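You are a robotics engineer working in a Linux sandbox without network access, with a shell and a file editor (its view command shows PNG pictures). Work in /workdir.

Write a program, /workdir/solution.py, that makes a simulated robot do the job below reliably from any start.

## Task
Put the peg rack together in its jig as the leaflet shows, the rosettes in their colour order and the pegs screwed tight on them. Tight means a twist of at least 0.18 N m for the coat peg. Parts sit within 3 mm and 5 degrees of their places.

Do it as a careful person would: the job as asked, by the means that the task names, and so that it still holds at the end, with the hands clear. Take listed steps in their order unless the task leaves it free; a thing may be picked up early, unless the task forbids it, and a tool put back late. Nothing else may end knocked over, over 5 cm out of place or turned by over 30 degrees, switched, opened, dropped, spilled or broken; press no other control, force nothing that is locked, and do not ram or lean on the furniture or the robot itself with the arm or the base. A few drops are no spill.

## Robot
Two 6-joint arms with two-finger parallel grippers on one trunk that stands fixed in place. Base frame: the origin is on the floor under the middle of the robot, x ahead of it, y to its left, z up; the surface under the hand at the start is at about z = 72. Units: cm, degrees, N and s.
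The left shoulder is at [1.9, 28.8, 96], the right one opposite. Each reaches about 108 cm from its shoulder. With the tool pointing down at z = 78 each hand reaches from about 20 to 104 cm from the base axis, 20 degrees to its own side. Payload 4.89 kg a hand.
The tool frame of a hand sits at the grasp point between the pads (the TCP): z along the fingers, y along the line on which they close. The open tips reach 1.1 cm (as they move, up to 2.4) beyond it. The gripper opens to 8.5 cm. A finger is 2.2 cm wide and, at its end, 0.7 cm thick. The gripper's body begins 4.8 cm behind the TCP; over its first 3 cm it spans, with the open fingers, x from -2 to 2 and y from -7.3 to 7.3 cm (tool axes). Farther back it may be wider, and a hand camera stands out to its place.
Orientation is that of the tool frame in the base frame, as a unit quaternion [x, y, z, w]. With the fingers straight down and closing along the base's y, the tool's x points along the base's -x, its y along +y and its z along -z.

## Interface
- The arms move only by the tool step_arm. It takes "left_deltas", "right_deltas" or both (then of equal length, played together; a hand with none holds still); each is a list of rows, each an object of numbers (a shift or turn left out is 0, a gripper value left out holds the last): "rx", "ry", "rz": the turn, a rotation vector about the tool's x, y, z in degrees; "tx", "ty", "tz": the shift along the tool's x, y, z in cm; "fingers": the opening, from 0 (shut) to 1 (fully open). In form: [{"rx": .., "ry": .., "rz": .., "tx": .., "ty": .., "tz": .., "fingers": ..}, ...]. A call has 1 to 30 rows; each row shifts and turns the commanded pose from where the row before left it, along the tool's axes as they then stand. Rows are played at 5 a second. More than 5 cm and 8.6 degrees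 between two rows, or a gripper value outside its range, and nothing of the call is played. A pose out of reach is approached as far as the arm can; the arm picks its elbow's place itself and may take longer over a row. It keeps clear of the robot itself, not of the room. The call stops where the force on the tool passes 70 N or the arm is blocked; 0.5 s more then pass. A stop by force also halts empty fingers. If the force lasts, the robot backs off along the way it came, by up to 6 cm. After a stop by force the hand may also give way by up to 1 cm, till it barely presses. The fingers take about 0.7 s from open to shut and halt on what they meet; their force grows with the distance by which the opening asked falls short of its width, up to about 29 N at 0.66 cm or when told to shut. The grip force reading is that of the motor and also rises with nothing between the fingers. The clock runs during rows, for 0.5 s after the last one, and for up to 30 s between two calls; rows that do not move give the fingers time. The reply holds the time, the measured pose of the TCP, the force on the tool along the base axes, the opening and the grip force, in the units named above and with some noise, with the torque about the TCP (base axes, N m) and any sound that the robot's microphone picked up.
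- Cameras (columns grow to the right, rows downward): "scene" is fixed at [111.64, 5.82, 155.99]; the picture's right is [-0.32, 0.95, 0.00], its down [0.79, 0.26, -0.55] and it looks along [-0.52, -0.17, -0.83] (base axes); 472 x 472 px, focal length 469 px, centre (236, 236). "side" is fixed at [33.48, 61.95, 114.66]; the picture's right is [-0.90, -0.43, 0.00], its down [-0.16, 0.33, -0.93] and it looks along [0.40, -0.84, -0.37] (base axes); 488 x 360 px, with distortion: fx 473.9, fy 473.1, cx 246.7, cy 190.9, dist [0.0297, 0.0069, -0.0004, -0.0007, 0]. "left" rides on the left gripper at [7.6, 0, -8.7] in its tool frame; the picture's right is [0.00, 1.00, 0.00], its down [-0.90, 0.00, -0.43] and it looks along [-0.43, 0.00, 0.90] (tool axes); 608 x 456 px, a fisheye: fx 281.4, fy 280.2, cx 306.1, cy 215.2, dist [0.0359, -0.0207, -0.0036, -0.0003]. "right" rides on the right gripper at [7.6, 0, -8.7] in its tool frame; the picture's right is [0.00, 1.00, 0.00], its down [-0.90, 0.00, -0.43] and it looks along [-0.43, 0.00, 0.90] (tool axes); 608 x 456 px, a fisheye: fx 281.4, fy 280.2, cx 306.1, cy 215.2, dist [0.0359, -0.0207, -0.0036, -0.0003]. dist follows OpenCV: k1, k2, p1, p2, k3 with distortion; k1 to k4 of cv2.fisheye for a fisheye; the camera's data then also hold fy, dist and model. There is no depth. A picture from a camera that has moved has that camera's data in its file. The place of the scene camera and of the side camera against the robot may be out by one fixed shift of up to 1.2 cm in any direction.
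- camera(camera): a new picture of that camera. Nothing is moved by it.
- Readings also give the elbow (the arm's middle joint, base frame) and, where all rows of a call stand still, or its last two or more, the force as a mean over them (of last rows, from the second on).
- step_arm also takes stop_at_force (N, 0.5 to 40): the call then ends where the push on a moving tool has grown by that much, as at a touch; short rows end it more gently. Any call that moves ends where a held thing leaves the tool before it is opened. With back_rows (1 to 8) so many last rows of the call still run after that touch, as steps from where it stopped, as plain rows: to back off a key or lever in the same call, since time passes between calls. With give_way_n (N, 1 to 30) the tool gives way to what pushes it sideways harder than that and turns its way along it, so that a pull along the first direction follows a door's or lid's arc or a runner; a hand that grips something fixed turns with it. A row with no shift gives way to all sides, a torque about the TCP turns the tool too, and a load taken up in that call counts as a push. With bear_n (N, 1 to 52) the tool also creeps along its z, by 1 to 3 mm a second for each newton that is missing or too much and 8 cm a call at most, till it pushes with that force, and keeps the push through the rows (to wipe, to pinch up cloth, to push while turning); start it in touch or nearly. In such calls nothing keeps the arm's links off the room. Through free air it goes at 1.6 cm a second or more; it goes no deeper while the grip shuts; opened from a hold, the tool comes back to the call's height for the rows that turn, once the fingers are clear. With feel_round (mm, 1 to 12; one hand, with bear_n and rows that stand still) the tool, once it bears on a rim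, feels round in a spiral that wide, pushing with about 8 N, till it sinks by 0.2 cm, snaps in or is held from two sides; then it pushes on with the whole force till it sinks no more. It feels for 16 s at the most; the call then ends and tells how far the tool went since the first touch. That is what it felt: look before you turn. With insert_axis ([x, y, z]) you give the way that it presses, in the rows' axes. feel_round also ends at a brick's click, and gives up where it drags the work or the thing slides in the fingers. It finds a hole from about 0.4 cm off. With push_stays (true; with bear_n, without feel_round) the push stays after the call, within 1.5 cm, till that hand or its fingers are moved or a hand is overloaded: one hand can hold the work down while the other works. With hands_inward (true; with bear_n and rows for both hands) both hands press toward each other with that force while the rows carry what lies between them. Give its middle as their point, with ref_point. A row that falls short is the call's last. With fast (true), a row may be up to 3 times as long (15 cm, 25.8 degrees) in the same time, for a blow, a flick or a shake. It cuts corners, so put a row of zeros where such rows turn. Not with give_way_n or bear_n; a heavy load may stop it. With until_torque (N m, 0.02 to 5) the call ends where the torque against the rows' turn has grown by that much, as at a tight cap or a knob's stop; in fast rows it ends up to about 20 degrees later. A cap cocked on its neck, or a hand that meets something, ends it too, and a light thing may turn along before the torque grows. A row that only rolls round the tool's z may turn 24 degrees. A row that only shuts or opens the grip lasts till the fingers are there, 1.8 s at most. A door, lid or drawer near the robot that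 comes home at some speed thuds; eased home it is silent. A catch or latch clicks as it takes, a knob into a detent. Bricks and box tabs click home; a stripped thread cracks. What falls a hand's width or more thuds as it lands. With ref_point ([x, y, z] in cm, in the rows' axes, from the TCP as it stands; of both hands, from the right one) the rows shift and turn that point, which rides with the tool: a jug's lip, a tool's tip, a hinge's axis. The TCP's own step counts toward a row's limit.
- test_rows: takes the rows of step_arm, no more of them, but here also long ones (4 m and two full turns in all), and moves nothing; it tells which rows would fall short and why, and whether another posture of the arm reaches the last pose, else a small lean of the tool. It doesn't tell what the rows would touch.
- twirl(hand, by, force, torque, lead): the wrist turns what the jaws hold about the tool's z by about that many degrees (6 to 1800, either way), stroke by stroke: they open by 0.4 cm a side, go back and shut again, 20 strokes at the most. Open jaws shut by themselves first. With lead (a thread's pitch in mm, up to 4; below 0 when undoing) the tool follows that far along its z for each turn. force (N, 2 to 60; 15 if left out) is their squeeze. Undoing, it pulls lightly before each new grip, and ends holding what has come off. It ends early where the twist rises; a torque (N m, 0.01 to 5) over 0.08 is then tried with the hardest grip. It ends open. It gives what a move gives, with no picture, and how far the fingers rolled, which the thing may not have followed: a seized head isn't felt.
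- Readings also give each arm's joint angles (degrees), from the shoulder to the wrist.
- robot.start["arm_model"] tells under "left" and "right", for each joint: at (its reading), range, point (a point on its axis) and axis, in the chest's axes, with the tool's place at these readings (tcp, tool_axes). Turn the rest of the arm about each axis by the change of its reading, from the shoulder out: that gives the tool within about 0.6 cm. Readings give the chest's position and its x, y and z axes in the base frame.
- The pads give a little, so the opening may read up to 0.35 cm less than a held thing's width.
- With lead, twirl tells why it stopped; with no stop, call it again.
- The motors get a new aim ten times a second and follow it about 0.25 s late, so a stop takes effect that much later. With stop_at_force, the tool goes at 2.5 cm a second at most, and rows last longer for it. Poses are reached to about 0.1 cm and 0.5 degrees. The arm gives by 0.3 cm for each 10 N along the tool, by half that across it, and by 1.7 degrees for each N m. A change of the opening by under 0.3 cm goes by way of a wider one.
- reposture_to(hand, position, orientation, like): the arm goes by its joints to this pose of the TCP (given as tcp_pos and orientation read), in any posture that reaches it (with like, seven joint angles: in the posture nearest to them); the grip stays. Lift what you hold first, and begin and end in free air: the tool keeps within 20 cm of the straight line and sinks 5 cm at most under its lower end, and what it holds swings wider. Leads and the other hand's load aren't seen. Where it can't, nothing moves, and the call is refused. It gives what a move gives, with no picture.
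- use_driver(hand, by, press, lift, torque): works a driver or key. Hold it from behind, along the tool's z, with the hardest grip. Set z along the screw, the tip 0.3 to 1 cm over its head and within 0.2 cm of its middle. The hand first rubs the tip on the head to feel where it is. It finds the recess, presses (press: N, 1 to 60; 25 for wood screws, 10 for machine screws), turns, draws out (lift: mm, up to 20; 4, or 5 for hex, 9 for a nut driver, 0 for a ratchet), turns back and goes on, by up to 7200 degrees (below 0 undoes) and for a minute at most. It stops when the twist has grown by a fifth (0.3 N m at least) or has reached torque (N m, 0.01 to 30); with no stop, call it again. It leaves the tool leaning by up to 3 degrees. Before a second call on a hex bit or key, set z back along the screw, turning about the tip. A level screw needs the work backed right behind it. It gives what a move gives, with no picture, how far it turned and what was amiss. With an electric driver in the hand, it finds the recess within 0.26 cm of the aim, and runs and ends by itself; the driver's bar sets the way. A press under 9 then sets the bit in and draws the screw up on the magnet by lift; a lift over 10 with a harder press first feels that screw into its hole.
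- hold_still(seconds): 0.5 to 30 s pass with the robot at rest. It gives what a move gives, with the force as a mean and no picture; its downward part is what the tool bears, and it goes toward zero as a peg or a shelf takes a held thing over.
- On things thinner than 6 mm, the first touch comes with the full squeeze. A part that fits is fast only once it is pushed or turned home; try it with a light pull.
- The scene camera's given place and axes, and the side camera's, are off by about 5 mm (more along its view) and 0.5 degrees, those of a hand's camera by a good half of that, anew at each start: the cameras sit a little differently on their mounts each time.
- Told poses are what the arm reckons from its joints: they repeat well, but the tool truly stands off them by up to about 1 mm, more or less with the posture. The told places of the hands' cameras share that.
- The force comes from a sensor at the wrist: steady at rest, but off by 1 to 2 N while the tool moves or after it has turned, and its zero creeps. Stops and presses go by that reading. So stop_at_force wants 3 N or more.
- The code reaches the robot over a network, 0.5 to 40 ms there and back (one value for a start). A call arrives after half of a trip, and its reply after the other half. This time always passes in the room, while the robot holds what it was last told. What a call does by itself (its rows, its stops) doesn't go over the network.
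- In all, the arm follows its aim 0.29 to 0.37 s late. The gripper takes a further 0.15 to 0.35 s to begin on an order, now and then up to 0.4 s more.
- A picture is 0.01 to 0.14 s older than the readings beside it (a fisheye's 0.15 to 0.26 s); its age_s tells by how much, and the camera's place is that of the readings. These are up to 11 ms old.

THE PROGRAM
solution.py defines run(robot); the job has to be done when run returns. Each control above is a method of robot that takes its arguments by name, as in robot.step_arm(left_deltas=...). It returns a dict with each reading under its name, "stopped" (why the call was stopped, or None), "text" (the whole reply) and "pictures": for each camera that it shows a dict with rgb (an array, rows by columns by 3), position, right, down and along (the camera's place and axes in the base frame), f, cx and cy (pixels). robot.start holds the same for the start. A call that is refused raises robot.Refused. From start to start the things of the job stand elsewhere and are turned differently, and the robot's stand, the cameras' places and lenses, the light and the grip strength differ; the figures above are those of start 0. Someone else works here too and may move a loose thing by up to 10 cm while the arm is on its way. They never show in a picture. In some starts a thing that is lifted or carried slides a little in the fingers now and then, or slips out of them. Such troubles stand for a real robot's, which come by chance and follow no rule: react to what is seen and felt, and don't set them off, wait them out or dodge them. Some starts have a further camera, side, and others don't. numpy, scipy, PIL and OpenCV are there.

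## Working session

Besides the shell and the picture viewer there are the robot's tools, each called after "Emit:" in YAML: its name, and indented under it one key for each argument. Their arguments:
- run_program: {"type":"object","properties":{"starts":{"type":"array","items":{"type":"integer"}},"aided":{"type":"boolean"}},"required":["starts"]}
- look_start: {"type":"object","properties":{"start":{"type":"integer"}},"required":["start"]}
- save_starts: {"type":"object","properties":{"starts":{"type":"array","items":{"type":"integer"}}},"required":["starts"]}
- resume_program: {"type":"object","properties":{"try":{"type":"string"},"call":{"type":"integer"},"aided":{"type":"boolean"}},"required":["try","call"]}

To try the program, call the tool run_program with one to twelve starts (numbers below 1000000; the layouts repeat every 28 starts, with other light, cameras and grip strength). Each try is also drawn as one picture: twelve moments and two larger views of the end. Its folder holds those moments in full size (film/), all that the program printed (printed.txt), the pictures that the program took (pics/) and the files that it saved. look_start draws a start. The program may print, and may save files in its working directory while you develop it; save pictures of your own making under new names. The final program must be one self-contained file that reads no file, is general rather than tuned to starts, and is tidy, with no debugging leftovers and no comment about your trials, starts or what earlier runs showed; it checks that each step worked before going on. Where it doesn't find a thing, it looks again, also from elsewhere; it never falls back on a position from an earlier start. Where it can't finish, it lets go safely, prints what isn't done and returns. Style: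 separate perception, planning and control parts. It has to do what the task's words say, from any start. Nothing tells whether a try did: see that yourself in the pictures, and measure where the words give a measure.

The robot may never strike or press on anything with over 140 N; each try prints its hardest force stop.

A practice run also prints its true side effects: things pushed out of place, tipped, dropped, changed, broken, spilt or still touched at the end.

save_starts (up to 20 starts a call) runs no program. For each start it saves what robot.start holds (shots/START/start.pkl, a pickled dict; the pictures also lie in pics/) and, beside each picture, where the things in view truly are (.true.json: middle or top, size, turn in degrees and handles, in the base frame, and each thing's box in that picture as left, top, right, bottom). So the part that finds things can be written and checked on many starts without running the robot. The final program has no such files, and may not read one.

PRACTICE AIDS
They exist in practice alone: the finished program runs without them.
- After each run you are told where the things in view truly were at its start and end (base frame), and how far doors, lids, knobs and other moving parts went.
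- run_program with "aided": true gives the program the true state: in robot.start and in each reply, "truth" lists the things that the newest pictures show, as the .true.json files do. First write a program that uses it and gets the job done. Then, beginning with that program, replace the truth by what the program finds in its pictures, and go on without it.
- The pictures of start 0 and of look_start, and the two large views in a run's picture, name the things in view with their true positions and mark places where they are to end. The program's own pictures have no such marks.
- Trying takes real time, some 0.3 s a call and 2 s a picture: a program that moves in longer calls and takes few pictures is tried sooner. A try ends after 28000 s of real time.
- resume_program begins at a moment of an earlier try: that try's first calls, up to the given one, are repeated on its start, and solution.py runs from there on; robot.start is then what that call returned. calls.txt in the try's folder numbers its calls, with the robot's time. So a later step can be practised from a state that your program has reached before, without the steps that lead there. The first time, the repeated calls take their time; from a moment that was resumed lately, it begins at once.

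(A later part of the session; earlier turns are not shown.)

```bash
cd /workdir && cat src/c_find.py
```

```text
def fit_outline(shape, colour, pose, views, solids, spread, frame=None):
    """Moves the shape onto its edges; returns its pose and how well the pictures support it.

    `spread` holds the likely shifts and turns along the axes of `frame`, which by default are
    the base's axes through the shape's middle. The support is None where too little is in view.
    """
    frame = shift(*shape.middle(pose)) if frame is None else frame
    freedoms = np.diag(spread)[np.nonzero(spread)]
    for steps in (freedoms, freedoms / 3):
        motions = [frame @ nudge(step / 100) @ inverse(frame) for step in steps]
        probes = []
        for view in views:
            points, tangents = outline(shape, pose, view.pose[:3, 3])
            seen = view.shows(points, solids)
            if seen.sum() >= 25:
                probes.append(probe(view, points[seen], tangents[seen], colour, motions))
        if not probes:
            return pose, None
        slopes, support = map(np.vstack, zip(*probes))
        amounts, found = best_match(100 * slopes, support, 1.0)
        pose = frame @ nudge(amounts @ steps) @ inverse(frame) @ pose
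    return pose, float(found.sum() / (len(found) + 10 * len(probes)))


# ======================================================================================
# Perception: the jig, the parts and the leaflet
# ======================================================================================

# The least support at which a thing counts as found.
CLEARLY_SEEN = {ROSETTE: 0.38, PEG: 0.26, BRACKET: 0.29, SHELF: 0.24, LEAFLET: 0.16}
FAINTLY_SEEN = 0.18  # enough to confirm a part where it is expected


@dataclass(eq=False)
class Part:
    shape: Shape
    colour: str
    pose: np.ndarray = None  # None while its place is unknown
    fitted: bool = False
    last_seen: np.ndarray = None

    def __str__(self):
        return f"{self.colour} rosette" if self.shape is ROSETTE else self.shape.name

    @property
    def middle(self):
        return self.shape.middle(self.pose)

    def lose(self):
        self.last_seen, self.pose, self.fitted = self.middle, None, False


@lru_cache
def jig_heights():
    """A map of the jig's heights round the rack, in steps of a millimetre."""
    heights = np.full((800, 800), TABLE_Z)
    for solid in JIG:
        x, y = (np.abs(np.arange(800) / 10 - 40 - solid.pose[i, 3]) < solid.half[i] for i in (0, 1))
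        heights[np.ix_(x, y)] = np.maximum(heights[np.ix_(x, y)], solid.pose[2, 3] + solid.half[2])
    return heights


@dataclass
class Bench:
    """What is known about the things on the table."""
    rack: np.ndarray
    parts: list = field(default_factory=list)

    def things(self, but=()):
        """The solids of all the parts whose places are known."""
        return [solid for part in self.parts if part.pose is not None and part not in but
                for solid in moved(part.shape.solids, part.pose)]

    def solids(self, but=()):
        return moved(JIG + PINS, self.rack) + self.things(but)

    def loose(self):
        return [part for part in self.parts if not part.fitted and part.shape is not LEAFLET]

    def ground(self, points):
        """The height of the table, jig or back under each point."""
        flat = apply(inverse(self.rack), points)[..., :2]
        index = np.clip(np.rint((flat + 40) * 10).astype(int), 0, 799)
        return jig_heights()[index[..., 0], index[..., 1]] + self.rack[2, 3]

    def sunk_by(self, shape, pose):
        """How far a shape at this pose would have to rise to rest on the ground."""
        core = np.array(shape.core)
        balls = apply(pose, core[:, :3])
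        return (self.ground(balls) + core[:, 3] - balls[:, 2]).max()

    def wood_tone(self, view):
        """How the jig's plate looks where it is well lit, or None if too little of it shows."""
        spots = apply(self.rack, lattice(np.arange(-14.5, 11), np.arange(-31, 32), [PLATE_Z]))
        spots = spots[view.shows(spots, self.solids())]
        if len(spots) < 30:
            return None
        tones = sample(view.tones, view.project(spots))
        return np.median(tones[tones[:, 0] >= np.median(tones[:, 0])], 0)


def find_jig(views):
    """The rack's rough pose: a bright plate with the dark back on it, on a dark table."""
    def covered(rectangle, cells, margin=0.0):
        low, high = np.reshape(rectangle, (2, 2)).T
        return ((cells[..., :2] > low - margin) & (cells[..., :2] < high + margin)).all(-1)

    cells = lattice(np.arange(-18.25, 10, 0.5), np.arange(-36.25, 36.5, 0.5), [0])[:, :, 0]
    pattern = np.float32(covered(PLATE, cells) & ~covered(BACK, cells))
    area = lattice(np.arange(-60, 60, 0.5), np.arange(-80, 80, 0.5), [PLATE_Z / 2])[:, :, 0]
    matches = []
    for yaw in range(-60, 61, 3):
        frame = shift(70, 0, TABLE_GUESS - TABLE_Z) @ turn(Z, yaw)
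        points = apply(frame, area)
        seen = np.array([view.shows(points) for view in views])
        light = np.array([sample(view.rgb[..., 0] - view.rgb[..., 2] / 2, view.project(points))
                          for view in views])
        plan = np.float32(np.sqrt(np.abs((light * seen).sum(0) / (seen.sum(0) + 0.01))))
        _, score, _, (column, row) = cv2.minMaxLoc(
            cv2.matchTemplate(plan, pattern, cv2.TM_CCOEFF_NORMED))
        matches.append((score, frame @ shift(*(area[row, column] - cells[0, 0])[:2])))
    score, rack = max(matches, key=lambda match: match[0])
    note("jig", score, rack[:3, 3], turn_vector(rack))
    return rack if score > 0.45 else None


def fit_jig(views, bench, camera_spread, rack_spread):
    """Fits the edges of the back and the plate in one camera's views, which it corrects.

    Returns the correction of the camera on its mount, the rack's pose, and the edges' support.
    """
    mount, solids = shift(), bench.solids()
    faces = [[bench.rack, BACK, 0.0, "dark"], [bench.rack, PLATE, PLATE_Z, "wood"]]
    play = (0.08, 0.08, 0, 0, 0, 0.15)  # of the back in the jig
    for scale in (1.0, 0.4, 0.25):
        spread = scale * np.array([camera_spread, rack_spread, play])
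        steps = np.diag(spread.ravel())[spread.ravel() > 0].reshape(-1, 3, 6)
        probes = []
        for view, (loose, (pose, rectangle, z, colour)) in itertools.product(views, enumerate(faces)):
            points, tangents = rim(rectangle, z, 0.8)
            points, tangents = apply(pose, points), tangents @ pose[:3, :3].T
            seen = view.shows(points, solids) & (np.linalg.norm(points - view.pose[:3, 3], axis=1) < 45)
            if seen.any():
                motions = [view.pose @ inverse(view.pose @ nudge(camera)) @ pose
                           @ nudge(rack + loose * slack) @ inverse(pose)
                           for camera, rack, slack in steps / 100]
                slopes, support = probe(view, points[seen], tangents[seen], colour, motions)
                glare = np.tile(0.3 * np.eye(2)[loose], (len(slopes), 1))  # bright sides look wider
                probes.append((np.hstack([100 * slopes, glare]), support))
        if not probes:
            return mount, bench.rack, 0.0
        amounts, found = best_match(*map(np.vstack, zip(*probes)), 1.0)
        camera, rack, slack = np.tensordot(amounts[:-2], steps, 1)
        mount = mount @ nudge(camera)
        for view in views:
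            view.pose = view.pose @ nudge(camera)
        for loose, face in enumerate(faces):
            face[0] = face[0] @ nudge(rack + loose * slack)
    return mount, faces[0][0], float(found.mean())


CELL = 0.5
ROOM = lattice(np.arange(-23, 31, CELL), np.arange(-56, 52, CELL), np.arange(TABLE_Z + 0.3, 8, CELL))


def coloured_cells(colour, views, bench, area):
    """Per cell of the room over the table, how well the views agree that it has this colour."""
    within = area.gap(apply(bench.rack, ROOM)) < 0
    points = apply(bench.rack, ROOM[within])
    like = np.array([sample(view.likeness(colour), view.project(points)) for view in views])
    likely = np.flatnonzero(like.sum(0) > 1.2)
    solids = bench.solids()
    seen = np.array([view.shows(points[likely], solids) for view in views])
    hits = (seen * like[:, likely]).sum(0)
    cells = np.zeros(within.shape, np.float32)
    cells.flat[np.flatnonzero(within)[likely]] = (ramp(hits, 1.0, 1.6) * hits
                                                  / (3 * seen.sum(0) - 2 * hits + 0.3))
    return cells


def likely_poses(shape, cells, bench):
    """Resting poses in which the shape fills coloured cells and little else, the best first."""
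    def filling(points):
        index = np.rint((apply(inverse(bench.rack), points) - ROOM[0, 0, 0]) / CELL).astype(int)
        return cells[tuple(np.moveaxis(np.clip(index, 0, np.array(cells.shape) - 1), -1, 0))].mean(1)

    spots = apply(bench.rack, ROOM[:, :, 0][cv2.dilate(cells.max(2), None) > 0.4]) * (1, 1, 0)
    centres, radii = np.array(shape.core)[:, :3], np.array(shape.core)[:, 3]
    guesses = []
    for rank, posture in enumerate(shape.attitudes if len(spots) else ()):
        pose = attitude(bench.rack) @ posture @ shift(*-centres.mean(0))
        inner = apply(pose, centres)
        outer = np.concatenate([inner + (radii[:, None] + 1.0) * way for way in (X, Y, -X, -Y)])
        outer = outer[np.min([s.moved(pose).gap(outer) for s in shape.solids], 0) > 0.6][::2]
        rest = spots + Z * (bench.ground(spots[:, None] + inner) + radii - inner[:, 2]).max(1)[:, None]
        rest = np.vstack([rest, rest + Z])  # on the jig itself, or on top of another part
        merit = filling(rest[:, None] + inner) - 0.7 * filling(rest[:, None] + outer)
        merit[:len(spots)] += 0.2 if tilt_of(posture) < 1 else 0.08
        guesses += [(merit[i], rank, shift(*rest[i]) @ pose) for i in np.flatnonzero(merit > 0.25)]
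    kept, per_spot = [], 3 if shape.round else 8
    for _, rank, pose in sorted(guesses, key=lambda guess: -guess[0])[:3000]:
        near = [r for r, p in kept if np.linalg.norm(shape.middle(p) - shape.middle(pose)) < 2.5]
        if len(near) < per_spot and rank not in near and len(kept) < 21 + 3 * per_spot:
            kept.append((rank, pose))
    return [pose for _, pose in kept]


def upright(pose):
    return shift(*pose[:3, 3]) @ turn(swing(pose[:3, 2], Z)) @ attitude(pose)


def fit_resting(part, pose, views, bench, spread):
    """Fits a part that no hand holds. The long shelf shows its turns about all but its length well."""
    spread = np.multiply(spread, (1, 1, 1, 0.15, 1, 0.15) if part.shape is SHELF else 1)
    frame = shift(*part.shape.middle(pose)) @ attitude(bench.rack)
    return fit_outline(part.shape, part.colour, pose, views, bench.solids(but=[part]), spread, frame)


def refit(part, pose, views, bench, doubt=0.35):
    """Fits a resting part near this pose. One that rests level can only slide on what bears it."""
    if np.abs(pose[2, :3]).max() < 1 - 1e-8:
        spread = (doubt, doubt, 0.1, 3, 3, 8)
    elif part.shape is SHELF and abs((inverse(bench.rack) @ pose)[0, 3] - SHELF_GROOVE_X) < 0.15:
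        spread = (0.02, doubt, 0, 0, 0, 0)
    else:
        spread = (doubt, doubt, 0, 0, 0, 0 if part.shape.round else 3)
    return fit_resting(part, pose, views, bench, spread)


def is_gone(part, view, bench):
    """Whether the view plainly shows the part's last place, and no such part in it."""
    if np.linalg.norm(view.pose[:3, 3] - part.middle) > 36:
        return False
    points, _ = outline(part.shape, part.pose, view.pose[:3, 3])
    if view.shows(points, bench.solids(but=[part])).mean() < 0.6:
        return False
    support = refit(part, part.pose, [view], bench, 0.15)[1]
    note("gone?", part, support, apply(inverse(bench.rack), part.middle), quiet=support is None or support > 0.22)
    return support is not None and support < 0.13


def levelled(shape, pose, bench):
    """The pose close to this one in which the shape stands or lies flat on the ground, or None."""
    ups = [pose[:3, 2]] + [pose[:3, 1], -pose[:3, 1], -pose[:3, 0]] * (shape is BRACKET)
    righting = turn(swing(max(ups, key=lambda up: up[2]), Z))
    middle = shift(*shape.middle(pose))
    level = middle @ righting @ inverse(middle) @ pose
    lift = bench.sunk_by(shape, level)
    return shift(z=lift) @ level if angle_of(righting) < 15 and abs(lift) < 0.5 else None


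def settle(part, guess, views, bench):
    """Fits a part freely near a guess; where it may as well rest level, it is taken to."""
    views = sorted(views, key=lambda view: distance(view.pose, guess))[:6]
    pose, support = fit_resting(part, guess, views, bench, (0.35, 0.35, 0.3, 7, 7, 7))
    if support is None:
        return pose, 0.0
    if part.shape is ROSETTE and tilt_of(pose) > 90:
        pose = pose @ shift(z=ROSETTE.height) @ turn(X, 180)
    level = levelled(part.shape, pose, bench)
    if level is not None:
        level, as_level = refit(part, level, views, bench, 0.25)
        if (as_level or 0) > 0.88 * support:
            return level, max(as_level, support) + 0.02
    return pose, support


def fit_held(part, tool, views, bench):
    """The pose of a part between the pads, where it can slide and swing, and its support."""
    best, pads = (part.pose, 0.0), tool @ shift(z=1.2)
    for slide, swings in ((0.08, 0.8), (0.4, 5), (0.9, 18)):
        spread = (slide, 0.04, slide, 0.5, swings / (3 if part.shape is SHELF else 1), 0.4)
        pose, support = fit_outline(part.shape, part.colour, part.pose, views,
                                    bench.solids(but=[part]), spread, pads)
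        note("held", part, support, six(inverse(pads) @ pose @ inverse(part.pose) @ pads), quiet=(support or 0) <= 1.08 * best[1])
        if (support or 0) > 1.08 * best[1]:
            best = (pose, support)
    return best


def find_parts(missing, views, bench, area):
    """Gives the missing parts, all of one kind, the poses at which the views show such parts.

    A doubtful sighting only marks a spot for a closer look.
    """
    kind = missing[0]
    guesses = likely_poses(kind.shape, coloured_cells(kind.colour, views, bench, area), bench)
    fits = [settle(kind, guess, views, bench) for guess in guesses]
    waiting = list(missing)
    for pose, support in sorted(fits, key=lambda fit: -fit[1]):
        core = apply(pose, np.array(kind.shape.core)[:, :3])
        free = min(solid.gap(core).min() for solid in moved(JIG, bench.rack) + bench.things()) > 0
        note("find", kind, support, apply(inverse(bench.rack), kind.shape.middle(pose)), tilt_of(pose), quiet=not free or support < 0.2)
        if waiting and free and support > CLEARLY_SEEN[kind.shape]:
            waiting.pop().pose = pose
        elif waiting and free and support > 0.75 * CLEARLY_SEEN[kind.shape]:
            waiting.pop().last_seen = kind.shape.middle(pose)
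            break


def find_ridge(views, bench):
    """The pose of the shelf's upper edge, whose plies make a long yellowish stripe, or None."""
    ys = np.linspace(-19.2, 19.2, 14)
    zigzag = np.resize((1, -1), len(ys))
    on, beside = 0.2 * zigzag + 1j * ys, np.r_[0.9 * zigzag + 1j * ys, 19.9j, -19.9j]

    def merit(guesses):
        x, y, z, yaw = guesses.T[..., None]
        flat = x + 1j * y + np.r_[on, beside] * np.exp(1j * np.radians(yaw))
        points = apply(bench.rack, np.stack(np.broadcast_arrays(flat.real, flat.imag, z), -1))
        seen = np.array([view.shows(points) for view in views])
        like = np.array([sample(view.likeness("ply"), view.project(points)) for view in views])
        like = (seen * like).sum(0) / (seen.sum(0) + 0.5)
        return like[:, :len(on)].mean(1) - 0.6 * like[:, len(on):].mean(1)

    chance = np.random.default_rng(0)
    low, high = (0, -10, 2, -15), (20, 10, 9, 15)
    guesses = chance.uniform(low, high, (12000, 4))
    for scatter in np.geomspace(1, 0.05, 8):
        best = guesses[np.argsort(-np.hstack([merit(few) for few in np.split(guesses, 10)]))[:30]]
        guesses = np.repeat(best, 40, 0) + scatter * chance.normal(0, (0.6, 2, 1, 1.5), (1200, 4))
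        guesses = np.clip(guesses, low, high)
    note("ridge", float(merit(best[:1])[0]), best[0])
    return bench.rack @ shift(*best[0, :3]) @ turn(Z, best[0, 3]) if merit(best[:1]) > 0.3 else None


def find_shelf(shelf, views, bench):
    """Gives the shelf its pose, if the views show it in its groove, or standing or leaning near it."""
    in_groove = bench.rack @ shift(SHELF_GROOVE_X, 0, PLATE_Z)
    ridge = find_ridge(views, bench)
    x, y, z = (0, 0, 0) if ridge is None else apply(inverse(in_groove) @ ridge, -SHELF.height * Z)
    if abs(x) < 0.7 and abs(z) < 0.8:
        fits = [refit(shelf, in_groove @ shift(y=y), views, bench)]
    else:
        leaning = [ridge @ turn(Y, lean) @ shift(z=-SHELF.height) for lean in range(-60, 61, 6)]
        fits = [fit_outline(SHELF, shelf.colour, pose, views, bench.solids(),
                            (0.08, 0.3, 0.15, 0.4, 2.5, 0.2), ridge)
                for pose in leaning if abs(bench.sunk_by(SHELF, pose)) < 0.8]
        note("leans", *[(round(six(p)[4]), round(s or 0, 2)) for p, s in fits])
    pose, support = max(fits, key=lambda fit: fit[1] or 0, default=(None, 0))
    note("find shelf", support, six(inverse(bench.rack) @ pose @ shift(z=4.2)) if fits else None)
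    if (support or 0) > CLEARLY_SEEN[SHELF]:
        shelf.pose = pose


def find_leaflet(views, bench):
    """The pose of the white sheet that leans behind the jig, or None."""
    def border(margin):
        across = np.linspace(SHEET[2] + 2, SHEET[3] - 2, 9)
        return ([(0, y, margin) for y in across]
                + [(0, y, z) for y in (SHEET[2] + margin, SHEET[3] - margin) for z in range(2, 20, 3)])

    places = apply(bench.rack, lattice(range(12, 30), range(-22, 26), [TABLE_Z + SHEET_FOOT]))
    places = places.reshape(-1, 3)
    solids = [s for part in bench.parts if part.shape is SHELF and part.pose is not None
              for s in moved(SHELF.solids, part.pose)]
    guesses = []
    for yaw in range(-20, 21, 5):
        pose = attitude(bench.rack) @ turn(Z, yaw) @ turn(Y, SHEET_LEAN)
        points = places[:, None, None] + apply(pose, [border(1.0), border(-1.0)])
        seen = np.array([view.shows(points, solids) for view in views])
        white = np.array([sample(view.likeness("paper"), view.project(points)) for view in views])
        inside, outside = ((seen * white).sum((0, 3)) / (seen.sum((0, 3)) + 5)).T
        best = np.argmax(inside - outside)
        guesses.append(((inside - outside)[best], shift(*places[best]) @ pose))
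    pose = max(guesses, key=lambda guess: guess[0])[1]
    pose, support = fit_outline(LEAFLET, "paper", pose, views, bench.solids(), (0.7, 0.7, 0, 0, 0, 3))
    note("leaflet", support, six(inverse(bench.rack) @ pose))
    return pose if (support or 0) > CLEARLY_SEEN[LEAFLET] else None


HUES = {"red": 8, "yellow": 75, "green": 138, "blue": -125}


def read_colour_order(view, leaflet):
    """The rosettes' colours in the leaflet's second step, from left to right, or None."""
    shifts = lattice([0], np.arange(-1, 1.01, 0.1), np.arange(-1, 1.01, 0.1)).reshape(-1, 1, 1, 3)
    spot = lattice([0], (-0.2, 0, 0.2), (-0.1, 0.1)).reshape(-1, 3)
    points = apply(leaflet, shifts + SHEET_ROSETTES[:, None] + spot)
    paper = sample(view.tones, view.project(apply(leaflet, SHEET_ROSETTES - 3.5 * Z))).mean(0)
    _, red, yellow = (sample(view.tones, view.project(points)).mean(2) - paper).T
    tint = red + 1j * (yellow + 1.05 * red)
    match = {colour: np.abs(tint) * ramp(np.abs(wrapped(np.angle(tint, deg=True) - hue)), 35, 15)
             for colour, hue in HUES.items()}
    ranked = sorted((np.min([match[colour][i] for i, colour in enumerate(order)], 0).max(), order)
                    for order in itertools.permutations(HUES))
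    (second, _), (first, order) = ranked[-2:]
    note("order", float(first), float(second), order)
    return order if first > max(0.1, 1.5 * second) else None
```

```bash
cd /workdir && cat src/d_plan.py
```

```text
# ======================================================================================
# Planning: what the arms reach, which grip to use, and which way to go
# ======================================================================================

SIDES = {"left": 1, "right": -1}
HOVER = 5.5  # how far over a part the hand stops to look at it


class Chain:
    """The joints of one arm."""

    def __init__(self, model, chest):
        self.real = np.linalg.norm(model["axis"], axis=1) > 0.5
        self.points = apply(chest, np.array(model["point"])[self.real])
        self.axes = unit(np.array(model["axis"])[self.real] @ chest[:3, :3].T)
        self.rest = np.array(model["at"])[self.real]
        self.low, self.high = np.array(model["range"])[self.real].T
        self.tool = chest @ pose_of(model["tcp"], model["tool_axes"])
        self.roll_sign = np.sign(self.axes[-1] @ self.tool[:3, 2])

    def forward(self, angles):
        """The tool's pose, and a point on each joint's axis with that axis."""
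        pose, points, axes = shift(), [], []
        for point, axis, angle in zip(self.points, self.axes, angles - self.rest):
            points.append(apply(pose, point))
            axes.append(pose[:3, :3] @ axis)
            pose = pose @ shift(*point) @ turn(axis, angle) @ shift(*-point)
        return pose @ self.tool, np.array(points), np.array(axes)

    def solve(self, goal):
        """The joint angles for a pose of the tool, in the starting posture, or None."""
        angles = self.rest.copy()
        for _ in range(16):
            pose, points, axes = self.forward(angles)
            across = pose[:3, :2]
            error = np.r_[goal[:3, 3] - pose[:3, 3], swing(pose[:3, 2], goal[:3, 2]) @ across]
            if np.abs(error).max() < 0.05:
                roll = turn_vector(inverse(pose) @ goal)[2]
                angles[-1] = wrapped(angles[-1] + self.roll_sign * roll)
                return angles
            rates = np.hstack([np.radians(np.cross(axes, pose[:3, 3] - points)), axes @ across])[:-1]
            step = np.linalg.solve(rates @ rates.T + 1e-4 * np.eye(5), rates @ error)
            angles[:-1] += step * min(1, 20 / np.abs(step).max())
        return None

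    def strain(self, angles):
        """Zero for an easy posture, more near the joints' limits, and infinite at them."""
        if angles is None:
            return np.inf
        elbow, wrist = angles[2], angles[4]
        spare = min(np.min(angles - self.low), np.min(self.high - angles), elbow - 8,
                    abs(wrist) - 15, 165 - abs(wrist))
        return np.inf if spare < 8 else max(0.0, 25 - spare) / 8


def between(start, end, stride, roll=0.0):
    """Poses along the straight line to `end`, a row apart; `roll` says which way round to turn."""
    rest = turn_vector(inverse(start) @ end @ turn(Z, -roll))
    turning = np.hypot(np.hypot(*rest[:2]), rest[2] + roll)
    count = int(np.ceil(max(distance(start, end) / stride, turning / 8.2) - 1e-6))
    return [shift(*(end - start)[:3, 3] * share) @ start @ turn(rest, share) @ turn(Z, roll * share)
            for share in np.arange(1, count + 1) / max(count, 1)]


def backed_off(tool, by):
    """The tool drawn back upward in the plane of its pads."""
    return shift(*by * unit(Z - tool[2, 1] * tool[:3, 1])) @ tool


@lru_cache
def hand_skin(opening):
    """Points on the fingers, both as they are and closed on a part, and on the rest of the hand."""
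    solids = hand_solids(max(opening - FINGER_ROOM, 0))[:2] + hand_solids(opening)
    return (np.concatenate([solid.skin(0.6) for solid in solids[:4]]),
            np.concatenate([solid.skin(1.4) for solid in solids[4:]]))


def clearance(points, solids, enough=3.0):
    """The least gap between the points and the solids, counted up to `enough`."""
    least, low, high = enough, points.min(0), points.max(0)
    for solid in solids:
        middle, extent = solid.pose[:3, 3], np.abs(solid.pose[:3, :3]) @ solid.half + max(least, 0)
        if np.all((middle + extent > low) & (middle - extent < high)):
            near = (np.abs(points - middle) < extent).all(1)
            least = solid.gap(points[near]).min(initial=least)
    return least


def cheapest(options, surcharge):
    """The best of the (cost, option) pairs; the surcharge is only worked out where it matters."""
    best = (np.inf, None)
    for cost, option in sorted(options, key=lambda pair: pair[0]):
        if cost >= best[0]:
            break
        best = min(best, (cost + surcharge(option), option), key=lambda pair: pair[0])
    return best


def grip_at(point, spin, lean, depth):
    """The tool's pose with this point between the pads, `depth` beyond the TCP."""
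    return shift(*point) @ turn(Z, spin) @ turn(Y, lean) @ DOWN @ shift(z=-depth)


def edge_grips():
    """Ways to hold a bracket by its edges, across its whole width or across its tab."""
    found = []
    for face, roll, lean, reach in itertools.product((0, 180), (0, 180), range(0, 136, 15), (0.15, 0.35, 0.8)):
        out, up = HALF_FINGER * np.cos(np.radians(lean)), HALF_FINGER * np.sin(np.radians(lean))
        spots = [(4.8, (0, abs(out) - reach, TAB - 0.25 + up)),
                 (2.6, (0, abs(out) - reach, TAB - 0.25 - up - max(out, 0)))]
        for width, spot in spots[:1 + (lean >= 30)]:
            grip = grip_at(spot, 90, lean, tip_reach(width))
            found.append((3 - reach, width, turn(Z, face) @ grip @ turn(Z, roll)))
    return found


def end_grips(middle, length, sides, reaches):
    """Ways to hold a lying part by its two ends, coming at it from these sides."""
    return [(3.5 - reach, length, shift(*middle) @ turn(Z, side + 90) @ turn(X, 90)
             @ grip_at((0, 0, 0), roll, 0, tip_reach(length) - reach))
            for side, roll, reach in itertools.product(sides, (0, 180), reaches)]


def grips(shape, pose):
    """Ways to hold a part at this pose: their cost, their width, and the tool's pose on the part."""
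    if shape is BRACKET:
        by_faces = [(cost + abs(lean) / 30, 2 * PLY, grip_at((x, 0, z), spin, lean, 1.2))
                    for cost, x, z in ((0, 0.8, 5.2), (2, -1.1, 3.6), (2, 1.2, 3.0))
                    for spin in (0, 180) for lean in range(-90, 136, 15)]
        by_ends = end_grips((1.2, 0, 3.6), shape.height, range(0, 360, 15), (0.1, 0.35))
        return by_faces + edge_grips() + by_ends * (tilt_of(pose) > 45)
    if shape is SHELF:
        return [(abs(y) / 3, 2 * PLY, grip_at((0, y, 6.6), spin, lean, 1.0))
                for y in (0, 2.6, -2.6, 4, -4, 6, -6) for spin in (90, -90) for lean in range(-48, 49, 12)]
    if shape is ROSETTE:
        width, height, depths = 3.6, 0.4, (1.55, 2.05, 2.5)
    else:
        width, height, depths = HEAD, 4.65, (1.0, 1.3, 1.55, 1.8)
    if tilt_of(pose) < 8:
        ways = itertools.product(range(0, 360, 15), (0, 20, -20, 35, -35), depths[:1 if shape is PEG else 3])
        return [(depth - depths[0] + abs(lean) / 30, width, grip_at((0, 0, height), spin, lean, depth))
                for spin, lean, depth in ways]
    top = np.degrees(np.arctan2(pose[2, 1], pose[2, 0]))  # the side of the part that faces up
    ways = [(askew != 0, top + askew + roll, lean)
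            for askew, roll, lean in itertools.product((0, 25, -25), (0, 180), range(-80, 81, 10))]
    found = [(1.5 * askew + depth - depths[0], width, grip_at((0, 0, height), spin, lean, depth))
             for (askew, spin, lean), depth in itertools.product(ways, depths)]
    if shape is PEG:
        found += [(2.5 + askew, SHANK, grip_at((0, 0, 1.9), spin, lean, 1.7))
                  for askew, spin, lean in ways if abs(lean) >= 70]
        found += end_grips((0, 0, 2.8), shape.height, (top, top + 20, top - 20), (0.5, 0.9))
    return found


@dataclass
class Transfer:
    """One hand takes a part and brings it to a goal."""
    hand: str
    part: Part
    grip: np.ndarray  # the tool's pose in the part's frame
    width: float
    goal: np.ndarray
    final: bool  # whether the goal is the part's place, or a spot to take it up from anew


SET_DOWN_SPOTS = ([(1.5, y * side, 0) for y in (3, 9.5, 14.5) for side in (1, -1)]
                  + [(-8.5, y, PLATE_Z) for y in (0, 5, -5, 10, -10)]
                  + [(x, y, PLATE_Z) for x in (-8, 4) for y in (23.5, -24, -30)])
LAY_DOWN_SPOTS = ((-11.5, -18), (-11.5, 18), (-11.5, -22.5), (-11.5, 22))
LYING = {PEG: [(1.24, 83)], BRACKET: [(PLY, 90), (PLY, -90)]}  # the middle's height, and the tilt


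class Planner:
    def __init__(self, chains, bench):
        self.chains, self.bench = chains, bench
        self.known = {}  # the risks worked out for the plan in hand
        self.failed = []  # poses of the tool at which a grip has failed

    def gaps(self, tool, opening, part):
        """How near the fingers come to the jig, and how near the hand comes to anything otherwise."""
        fingers, rest = (apply(tool, points) for points in hand_skin(round(opening, 1)))
        jig = moved(JIG, self.bench.rack)
        things = moved(PINS, self.bench.rack) + self.bench.things(but=[part])
        return clearance(fingers, jig), min(clearance(fingers, things), clearance(rest, things + jig) - 0.2)

    def possible(self, hand, tool, opening, part):
        """Whether the tool can take this pose at all, with nothing to spare."""
        return min(self.gaps(tool, opening, part)) > -0.15 and self.chains[hand].solve(tool) is not None

    def risk(self, hand, tool, opening, part=None):
        """The cost of a pose of the tool by reach and by nearness to things; infinite if barred."""
        over_jig, gap = self.gaps(tool, opening, part)
        if gap < 0.1 or over_jig < 0.04:
            return np.inf
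        chain = self.chains[hand]
        angles = chain.solve(tool)
        strain = max(chain.strain(angles), chain.strain(chain.solve(shift(z=HOVER) @ tool)))
        if strain == np.inf or clearance(chain.forward(angles)[1][3:], self.bench.solids(), 9) < 9:
            return np.inf
        body = apply(inverse(self.bench.rack) @ tool, hand_skin(round(opening, 1))[1])
        off_jig = body[np.abs(body[:, 1]) > PLATE[3] + 8, 2]  # where unknown things may stand
        return (strain + 2 * max(0.0, 1.5 - gap) ** 2
                + 0.5 * max(0.0, TABLE_Z + 7 - off_jig.min(initial=np.inf)))

    def _best(self, part, pose, goals, final):
        """The cheapest transfer of a part from this pose to one of the (cost, goal) pairs."""
        shape, home = part.shape, attitude(self.bench.rack) @ DOWN
        spins = [turn(Z, spin) for spin in (range(0, 360, 30) if shape.round else (0,))]
        goals = [(cost + distance(pose, goal) / 30, goal @ spin) for cost, goal in goals for spin in spins]

        def effort(tools, side):
            lean = np.degrees(np.arccos(np.clip(-tools[..., 2, 2], -1, 1)))
            return ((lean / 40) ** 2 + (1 - tools[..., :3, 0] @ home[:3, 0]) / 3
                    - side * (tools[..., 1, 3] - self.bench.rack[1, 3]) / 100)

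        def risk(transfer, at):
            key = (transfer.hand, part, (np.round(at @ transfer.grip, 2) + 0.0).tobytes())
                self.known[key] = self.risk(transfer.hand, at @ transfer.grip, transfer.width + FINGER_ROOM, part)

        def surcharge(transfer):
            cost = risk(transfer, pose)
            return cost if cost == np.inf else cost + risk(transfer, shift(z=shape.drop) @ transfer.goal)

        options = []
        for (cost, width, grip), (hand, side) in itertools.product(grips(shape, pose), SIDES.items()):
            taking = pose @ grip
            if not goals or tilt_of(taking) < 110 or (final and shape.round and tilt_of(grip) < 179):
                continue
            facing = turn(Z, shape.round * np.degrees(np.arctan2(grip[0, 1], grip[1, 1])))
            ends = np.array([goal for _, goal in goals]) @ facing
            totals = cost + effort(taking, side) + effort(ends @ grip, side) + [c for c, _ in goals]
            totals += 2 * sum(np.abs(taking - tool).max() < 0.3 for tool in self.failed)
            if shape is ROSETTE:  # rather kept as it was turned
                totals += np.linalg.norm(ends[:, :3, 0] - pose[:3, 0], axis=1)
            options += [(total, Transfer(hand, part, grip, width, end, final)) for total, end in zip(totals, ends)]
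        return cheapest(options, surcharge)

    def transfer(self, parts, place):
        """The next transfer that brings one of the parts toward a place, or None.

        Where no grip serves for the whole way, the part is first stood on a free spot; one that
        lies too awkwardly even for that is first laid down elsewhere.
        """
        self.known = {}
        goals = {part: [(0, place)] for part in parts}
        choices = [self._best(part, part.pose, goals[part], True) for part in parts]
        for lying, acceptable in ((False, 5), (True, 14)):
            if min(cost for cost, _ in choices) <= acceptable:
                break
            for part in parts:
                onward = [(3 + self._best(part, spot, goals[part], not lying)[0], spot)
                          for spot in self.free_spots(part, lying)]
                goals[part] = [(cost, spot) for cost, spot in onward if cost < np.inf]
                choices.append(self._best(part, part.pose, goals[part], False))
        self.cost = min(cost for cost, _ in choices)  # DEV
        return min(choices, key=lambda choice: choice[0])[1]

    def free_spots(self, part, lying=False):
        """Poses in which a part can be stood, or laid down, for the time being."""
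        rack, shape = self.bench.rack, part.shape
        if lying:
            spots = [shift(x, y, PLATE_Z + height) @ turn(Z, yaw) @ turn(X, tilt) @ shift(z=-shape.height / 2)
                     for x, y in LAY_DOWN_SPOTS for yaw in range(0, 360, 90)
                     for height, tilt in LYING.get(shape, ())]
        elif shape is SHELF:
            return [rack @ shift(SHELF_GROOVE_X, 0, PLATE_Z)]
        elif shape is BRACKET:
            spots = [shift(BRACKET_GROOVE_X, y, PLATE_Z) @ turn(Z, yaw) for y in (0, 9, -9) for yaw in (90, -90)]
        else:
            spots = [shift(*spot) for spot in SET_DOWN_SPOTS]
        things = moved(PINS, rack) + self.bench.things(but=[part])
        return [rack @ s for s in spots if clearance(apply(rack @ s, shape.skin), things) > 1.0]

    def refuge(self, hand, part, grip, width):
        """The tool's pose for standing a held part on a free spot nearby, or None."""
        def surcharge(tool):
            leaving = (hand, shift(z=part.shape.drop) @ tool, width + FINGER_ROOM, part)
            return min(self.risk(*leaving), 6) if self.possible(*leaving) else np.inf

        spins = range(0, 360, 45) if part.shape.round else (0,)
        tools = [spot @ turn(Z, spin) @ grip for spot in self.free_spots(part) for spin in spins]
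        now = part.pose @ grip
        return cheapest([(distance(now, tool) / 30 + angle_of(inverse(now) @ tool) / 90, tool)
                         for tool in tools], surcharge)[1]

    def route(self, hand, start, end, opening, load=None, stride=4.0):
        """The poses of the lowest way to `end` on which the hand and its load keep clear."""
        chain = self.chains[hand]
        points = np.concatenate(hand_skin(round(opening, 1)))
        if load:
            points = np.vstack([points, apply(inverse(start) @ load.pose, load.shape.skin)])
        solids = self.bench.solids(but=[load])
        first, last = chain.solve(start), chain.solve(end)
        if last is None:
            raise Trouble(f"the {hand} hand does not reach that far")
        roll = 0.0 if first is None else chain.roll_sign * (last[-1] - first[-1])
        for height in min(start[2, 3], end[2, 3]) + np.arange(0, 30, 1.0):
            up, over = (shift(z=max(0.0, height - pose[2, 3])) @ pose for pose in (start, end))
            if all(clearance(apply(pose, points), solids, 1.2) >= 1.2
                   for pose in between(up, over, 1.5, roll)):
                return (between(start, up, stride) + between(up, over, stride, roll)
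                        + between(over, end, stride / 2))
        raise Trouble(f"there is no clear way for the {hand} hand")

    def viewpoint(self, hand, x, y, z, yaw=0.0, pitch=0.0):
        """A pose to look from, given in the rack's frame; drawn toward the robot if need be."""
        pose = self.bench.rack @ shift(x, y, z) @ turn(Z, yaw) @ turn(Y, -pitch) @ DOWN
        homeward = unit((self.chains[hand].points[0] - pose[:3, 3]) * (1, 1, 0))
        for back in range(0, 60, 3):
            if self.risk(hand, shift(*back * homeward) @ pose, FULL_OPENING) < 1.0:
                return shift(*back * homeward) @ pose
        raise Trouble(f"the {hand} hand finds no place to look from")

    def standby(self, hand, tools, x=-11.0):
        """Where an idle hand is clear of the other hand at these poses, and faces the last one."""
        side, tools = SIDES[hand], [inverse(self.bench.rack) @ tool for tool in tools]
        taken = max(side * apply(tool, -back * Z)[1] for tool in tools for back in (0, 25))
        y = side * max(taken + 18, 0)
        facing = np.degrees(np.arctan2(tools[-1][1, 3] - y, tools[-1][0, 3] - x))
        return self.viewpoint(hand, x, y, 12, facing, 36)

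    def lookout(self, hand, tool, width, part):
        """From where the idle hand best sees a part that the other hand holds."""
        solids = self.bench.solids(but=[part]) + moved(hand_solids(width), tool)

        def merit(pose):
            eye = apply(pose, HAND_CAMERA)
            points, _ = outline(part.shape, part.pose, eye)
            hidden = np.any([solid.hides(eye, points) for solid in solids], 0).mean()
            return abs(unit(eye - tool[:3, 3]) @ tool[:3, 1]) - hidden

        x = apply(inverse(self.bench.rack), tool[:3, 3])[0]
        return max((self.standby(hand, [tool], max(x - back, PLATE[0])) for back in (0, 5, 12)), key=merit)
```

```bash
cd /workdir && cat src/e_control.py; cat build.sh drop.py src/z_dev.py
```

```text
# ======================================================================================
# Control: moving the arms, gripping, seating and screwing
# ======================================================================================

STILL = [{}, {}]  # rows that let the hand come to rest before a picture
TIGHT = 0.18  # N m
TWISTS = (0.28, 0.26, 0.24, 0.22, 0.2, TIGHT)  # tried in turn, as a weak grip slips at the higher ones
SENSOR_DRIFT = 0.02  # what a short roll of the wrist may add to the twist that is read
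PITCH, THREAD = 0.1, 0.4  # the thread's advance per turn, and its length
STROKE = 320  # how far the wrist rolls in one go


def fingers_row(opening):
    return {"fingers": min(opening / FULL_OPENING, 1.0)}


class Body:
    """The robot with its newest readings."""

    def __init__(self, robot):
        self.robot, self.reply = robot, robot.start
        chest = pose_of(robot.start["chest position"], robot.start["chest axes"])
        self.arms = {hand: Arm(self, hand, Chain(robot.start["arm_model"][hand], chest))
                     for hand in SIDES}

    def play(self, rows, **options):
        """Plays each hand's rows; returns why they were stopped, or None."""
        count, stopped = max(map(len, rows.values())), None
        for first in range(0, count, 30):
            deltas = {f"{hand}_deltas": (own + [{}] * count)[first:min(first + 30, count)]
                      for hand, own in rows.items()}
            self.reply = self.robot.step_arm(**deltas, **options)
            stopped = self.reply["stopped"]
            for arm in self.arms.values():
                arm.check_load()
            if stopped:
                break
        return stopped

    def view(self, camera, picture=None):
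        """A camera's view, new unless a picture is given, with the hands as its blockers."""
        view = View(picture or self.robot.camera(camera=camera)["pictures"][camera])
        for hand, arm in self.arms.items():
            solids = moved(hand_solids(arm.width), arm.pose)
            view.blockers += solids[:-2] if hand == camera else solids
        if camera in self.arms:
            view.pose = view.pose @ self.arms[camera].mount
        return view


class Arm:
    def __init__(self, body, hand, chain):
        self.body, self.hand, self.chain = body, hand, chain
        self.mount = shift()  # how its camera sits off the told pose
        self.drift = shift()  # how the tool stands off the told pose, by the last picture
        self.wood = None  # the jig's tone in the last picture
        self.load, self.grip, self.held_width = None, None, 0.0

    def reading(self, name):
        return self.body.reply[f"{self.hand}_{name}"]

    @property
    def pose(self):
        spin = Rotation.from_quat(self.reading("orientation")).as_rotvec(degrees=True)
        return self.drift @ shift(*self.reading("tcp_pos")) @ turn(spin)

    @property
    def width(self):
        return max(0.0, self.reading("grip_width"))

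    def rows(self, poses):
        steps = [inverse(a) @ b for a, b in zip([self.pose, *poses], poses)]
        return [dict(zip(("tx", "ty", "tz", "rx", "ry", "rz"), map(float, (*s[:3, 3], *turn_vector(s)))))
                for s in steps]

    def play(self, rows, **options):
        return self.body.play({self.hand: rows}, **options)

    def glide(self, end, stride=2.0, **options):
        return self.play(self.rows(between(self.pose, end, stride)), **options)

    def feel(self, end, stride=0.25):
        """Goes toward the pose until something is touched; returns whether it was."""
        return bool(self.glide(end, stride, stop_at_force=4))

    def check_load(self):
        """Moves the held part along with the hand, and notices when it is no longer held well."""
        part = self.load
        if part is None:
            return
        part.pose = self.pose @ inverse(self.grip)
        if self.width < 0.35:
            self.load = None
            part.lose()
            raise Trouble(f"the {part} slipped out of the fingers")
        if abs(self.width - self.held_width) > 0.45:
            self.held_width = self.width
            raise Trouble(f"the {part} sits badly in the fingers")

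    def set_fingers(self, opening, then=()):
        self.load = None
        return self.play([fingers_row(opening), *then])

    def grasp(self, part, grip, width):
        """From right over a part, with open fingers, takes hold of it."""
        tool = part.pose @ grip
        self.glide(backed_off(tool, 3.8 if width < 1 else 3.0))
        if self.feel(tool, 0.5) and distance(self.pose, tool) > 0.3:
            part.lose()
            raise Trouble(f"the fingers met something on their way round the {part}")
        self.set_fingers(0)
        note("gripped", part, self.width, six(inverse(tool) @ self.pose))
        if not -0.4 < self.width - width < 0.25:
            self.set_fingers(max(width + FINGER_ROOM, self.width + 1))
            part.lose()
            raise Trouble(f"the fingers did not close on the {part}")
        self.load, self.grip, self.held_width = part, grip, self.width

    def lift(self):
        if self.glide(backed_off(self.pose, 3.5), 1.2):
            raise Trouble(f"the {self.load} did not lift")

    def height_over(self, goal):
        return self.load.pose[2, 3] - goal[2, 3]

    def seat(self, goal, entry):
        """Lowers the held part the last `entry` onto a stud or into a slot; True if it went in."""
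        self.glide(shift(z=entry + 0.6) @ goal @ self.grip, 1.0)
        touched = self.feel(shift(z=-1.2) @ goal @ self.grip)
        note("seat touch", touched, self.height_over(goal))
        down = [float(v) for v in -self.pose[2, :3]]
        if touched and self.height_over(goal) > 0.2 + self.load.shape.drop:
            self.play([{}] * 5, bear_n=7, insert_axis=down)
            note("seat borne", six(inverse(goal) @ self.load.pose))
        if touched and self.height_over(goal) > 0.4 * entry:
            self.play([{}] * 3, bear_n=10, feel_round=4, insert_axis=down)
            note("seat felt", six(inverse(goal) @ self.load.pose))
        return touched and self.height_over(goal) < 0.5 * entry

    def rise(self):
        return self.rows(between(self.pose, backed_off(self.pose, HOVER), 1.5)) + STILL

    def release(self):
        """Opens the fingers and draws them up, clear of the part."""
        self.set_fingers(self.width + FINGER_ROOM, self.rise())

    def roll_rows(self, to, step=24, lead=0.0):
        """Rows that roll the tool until its wrist joint stands at this angle, counted clockwise."""
        by = float(to - self.chain.roll_sign * self.reading("joint angles")[-1])
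        count = int(abs(by) // step) + 1
        return [{"rz": by / count, "tz": lead * by / count / 360}] * count

    def regrip(self, peg, roll, opening):
        """Lets go of an upright peg, rolls back, and takes its head again squarely."""
        self.set_fingers(HEAD + 1.3, self.roll_rows(roll))
        tool = shift(*apply(peg, (0, 0, PEG.height))) @ attitude(upright(self.pose @ DOWN) @ DOWN)
        self.play(self.rows(between(self.pose, tool, 1.0)) + [{}, fingers_row(opening)])
        note("regrip", self.width, self.reading("gripper_force"), quiet=roll < -100 and self.width > 2.7)
        if abs(self.width - HEAD) > 0.25:
            raise Trouble("the peg is no longer on its stud")

    def run_down(self, seated, strokes):
        """Turns the peg down its thread with a light grip, which slips once the peg binds."""
        for left in reversed(range(strokes)):
            self.regrip(shift(z=left * PITCH) @ seated, -STROKE / 2, HEAD - 0.4)
            self.play(self.roll_rows(STROKE / 2, lead=PITCH))

    def twist_to(self, seated, twist):
        """Turns the peg on a little with the hardest grip; returns whether that took this twist."""
        self.regrip(seated, 140, 0.0)
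        reached = self.play(self.roll_rows(152, step=1.2), until_torque=twist + SENSOR_DRIFT)
        note("tighten", twist * bool(reached))
        return bool(reached)

    def screw(self, seated):
        """Screws the peg that stands on its stud tight, lets go, and returns the twist reached."""
        for strokes in (int(THREAD / PITCH * 360 // STROKE) + 1, 2, 3):
            self.run_down(seated, strokes)
            reached = next((twist for twist in TWISTS if self.twist_to(seated, twist)), 0.0)
            if reached:
                break
        if 0 < reached < TWISTS[1]:  # a weak grip gives its most in one quick, long stroke
            self.regrip(seated, 0, 0.0)
            self.play(self.roll_rows(STROKE / 2))
        self.set_fingers(HEAD + FINGER_ROOM, self.rise())
        return reached
#!/bin/bash
# build.sh dev|final
cd /workdir
if [ "$1" = final ]; then cat src/[a-y]_*.py | grep -v -e '^ *note(' -e '# DEV$' > solution.py; else cat src/[a-z]_*.py > solution.py; fi
python3 -c "import solution" && wc -l solution.py

# ---- practice: the fingers open once on the way ----
DROPS = WHICH
_travel, _play, _pick, _fill = Job.travel, Body.play, Arm.grasp, Job.fill
def _rng(body): return DEV.setdefault("rng", np.random.default_rng(int(body.robot.start["pictures"]["scene"]["rgb"].sum())))
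def _due(part): return DROPS.get(part.shape.name, 0) > 0 and part not in DEV.setdefault("dropped", [])
def _arm(arm, part, at): DROPS[part.shape.name] -= 1; DEV["dropped"].append(part); DEV["drop"] = (arm.hand, at)
def travel(self, ends, opening=None):
    for arm in ends:
        if arm.load and distance(arm.pose, ends[arm]) > 3 and _due(arm.load): _arm(arm, arm.load, _rng(self.body).random())
    return _travel(self, ends, opening)
def pick(self, part, grip, width):
    if _due(part) and _rng(self.body).random() < .35: _arm(self, part, None)
    return _pick(self, part, grip, width)
def play(self, rows, **k):
    if DEV.get("drop") and self.arms[DEV["drop"][0]].load:
        hand, at = DEV.pop("drop"); R = rows[hand]; i = 1 if at is None else int(at * max(1, len(R) - 4))
        R[i]["fingers"] = (self.arms[hand].width + .8) / 8.5; R[:] = R[:i + 3] + [{"tx": 0.001} for _ in range(4)]; R[-2]["fingers"] = 0
        note("DROP", self.arms[hand].load, "lift" if at is None else i, len(R))
    return _play(self, rows, **k)
def fill(self, place):
    if place.shape.name in DROPS:
        try: _fill(self, place)
        except Trouble as t: print("SKIP", t)
Job.travel, Body.play, Arm.grasp, Job.fill = travel, play, pick, fill


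# ---- development hooks ----
import pickle, time, traceback
np.set_printoptions(precision=2, suppress=True, linewidth=250)
DEV = dict(clock=0, n=0, pics=0, truth=None, log=[], t0=time.process_time(), out=[])
def six(T): return np.r_[T[:3, 3], turn_vector(T)]
def _near(part):
    T = [t for t in (DEV["truth"] or []) if part.shape.name in t["name"] and (part.shape is not SHELF or "rack" in t["name"]) and (part.shape is not ROSETTE or part.colour in t["name"])]
    return min(T, key=lambda t: np.linalg.norm(t["centre"] - part.middle), default=None)
def note(*a, quiet=False, view=None, job=None):
    if quiet: return
    txt = " ".join(str(round(float(x), 2)) if isinstance(x, (float, np.floating)) else str(x) for x in a).replace("array", "")
    if a[0] in ("held", "relook", "placed") and a[1].pose is not None:
        t = _near(a[1])
        back = [t for t in DEV["truth"] or [] if t["name"] == "rack back"]
        off = (back[0]["centre"] - DEV["log"][-1]["rack"][:3, 3]) if back else 0
        if t: txt += f" | true-believed {t['centre'] - a[1].middle - off} tilt {t['tilt']}"
    DEV["out"].append(f"[{DEV['n']} p{DEV['pics']} {DEV['clock']:.0f}s] " + txt)
    if job is not None:
        DEV["log"].append(dict(tag=a[0], n=DEV["n"], pic=DEV["pics"], truth=DEV["truth"], rack=job.bench.rack,
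            parts=[(p.shape.name, p.colour, p.pose, p.fitted) for p in job.bench.parts],
            arms={h: (m.pose, m.width, m.mount, m.drift, m.grip if m.load else None) for h, m in job.arms.items()},
            view=view and dict(lens={k: v for k, v in view.lens.items() if k != "rgb"}, png=cv2.imencode(".png", view.lens["rgb"])[1], pose=view.pose, wood=view.wood, blockers=[(s.pose, s.half, s.rounding) for s in view.blockers])))
class Spy:
    def __init__(s, r): s.r = r; s.start = r.start; s.Refused = r.Refused
    def step_arm(s, **k):
        o = s.r.step_arm(**k); DEV["n"] += 1; DEV["clock"] = o["clock"]
        extra = [l for l in o["text"].split("\n") if l and not l.startswith(("left", "right", "chest", "clock")) and "as much as was asked" not in l]
        if extra: note("reply", " | ".join(l[:150].split("; the commanded")[0] for l in extra))
        return o
    def camera(s, **k):
        if DEV["pics"] > 150: raise RuntimeError("too many pictures")
        o = s.r.camera(**k); DEV["n"] += 1; DEV["pics"] += 1; DEV["truth"] = o.get("truth"); return o
_run = run
def run(robot):
    try: _run(Spy(robot))
    except Exception: traceback.print_exc(limit=-2, file=__import__("sys").stdout)
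    print("MB", __import__("resource").getrusage(0).ru_maxrss // 1024, "cpu", round(time.process_time() - DEV["t0"]), "clock", DEV["clock"], "pics", DEV["pics"])
    open("notes.txt", "w").write("\n".join(DEV["out"]) + "\n")
    pickle.dump(DEV["log"], open("log.pkl", "wb"))
```

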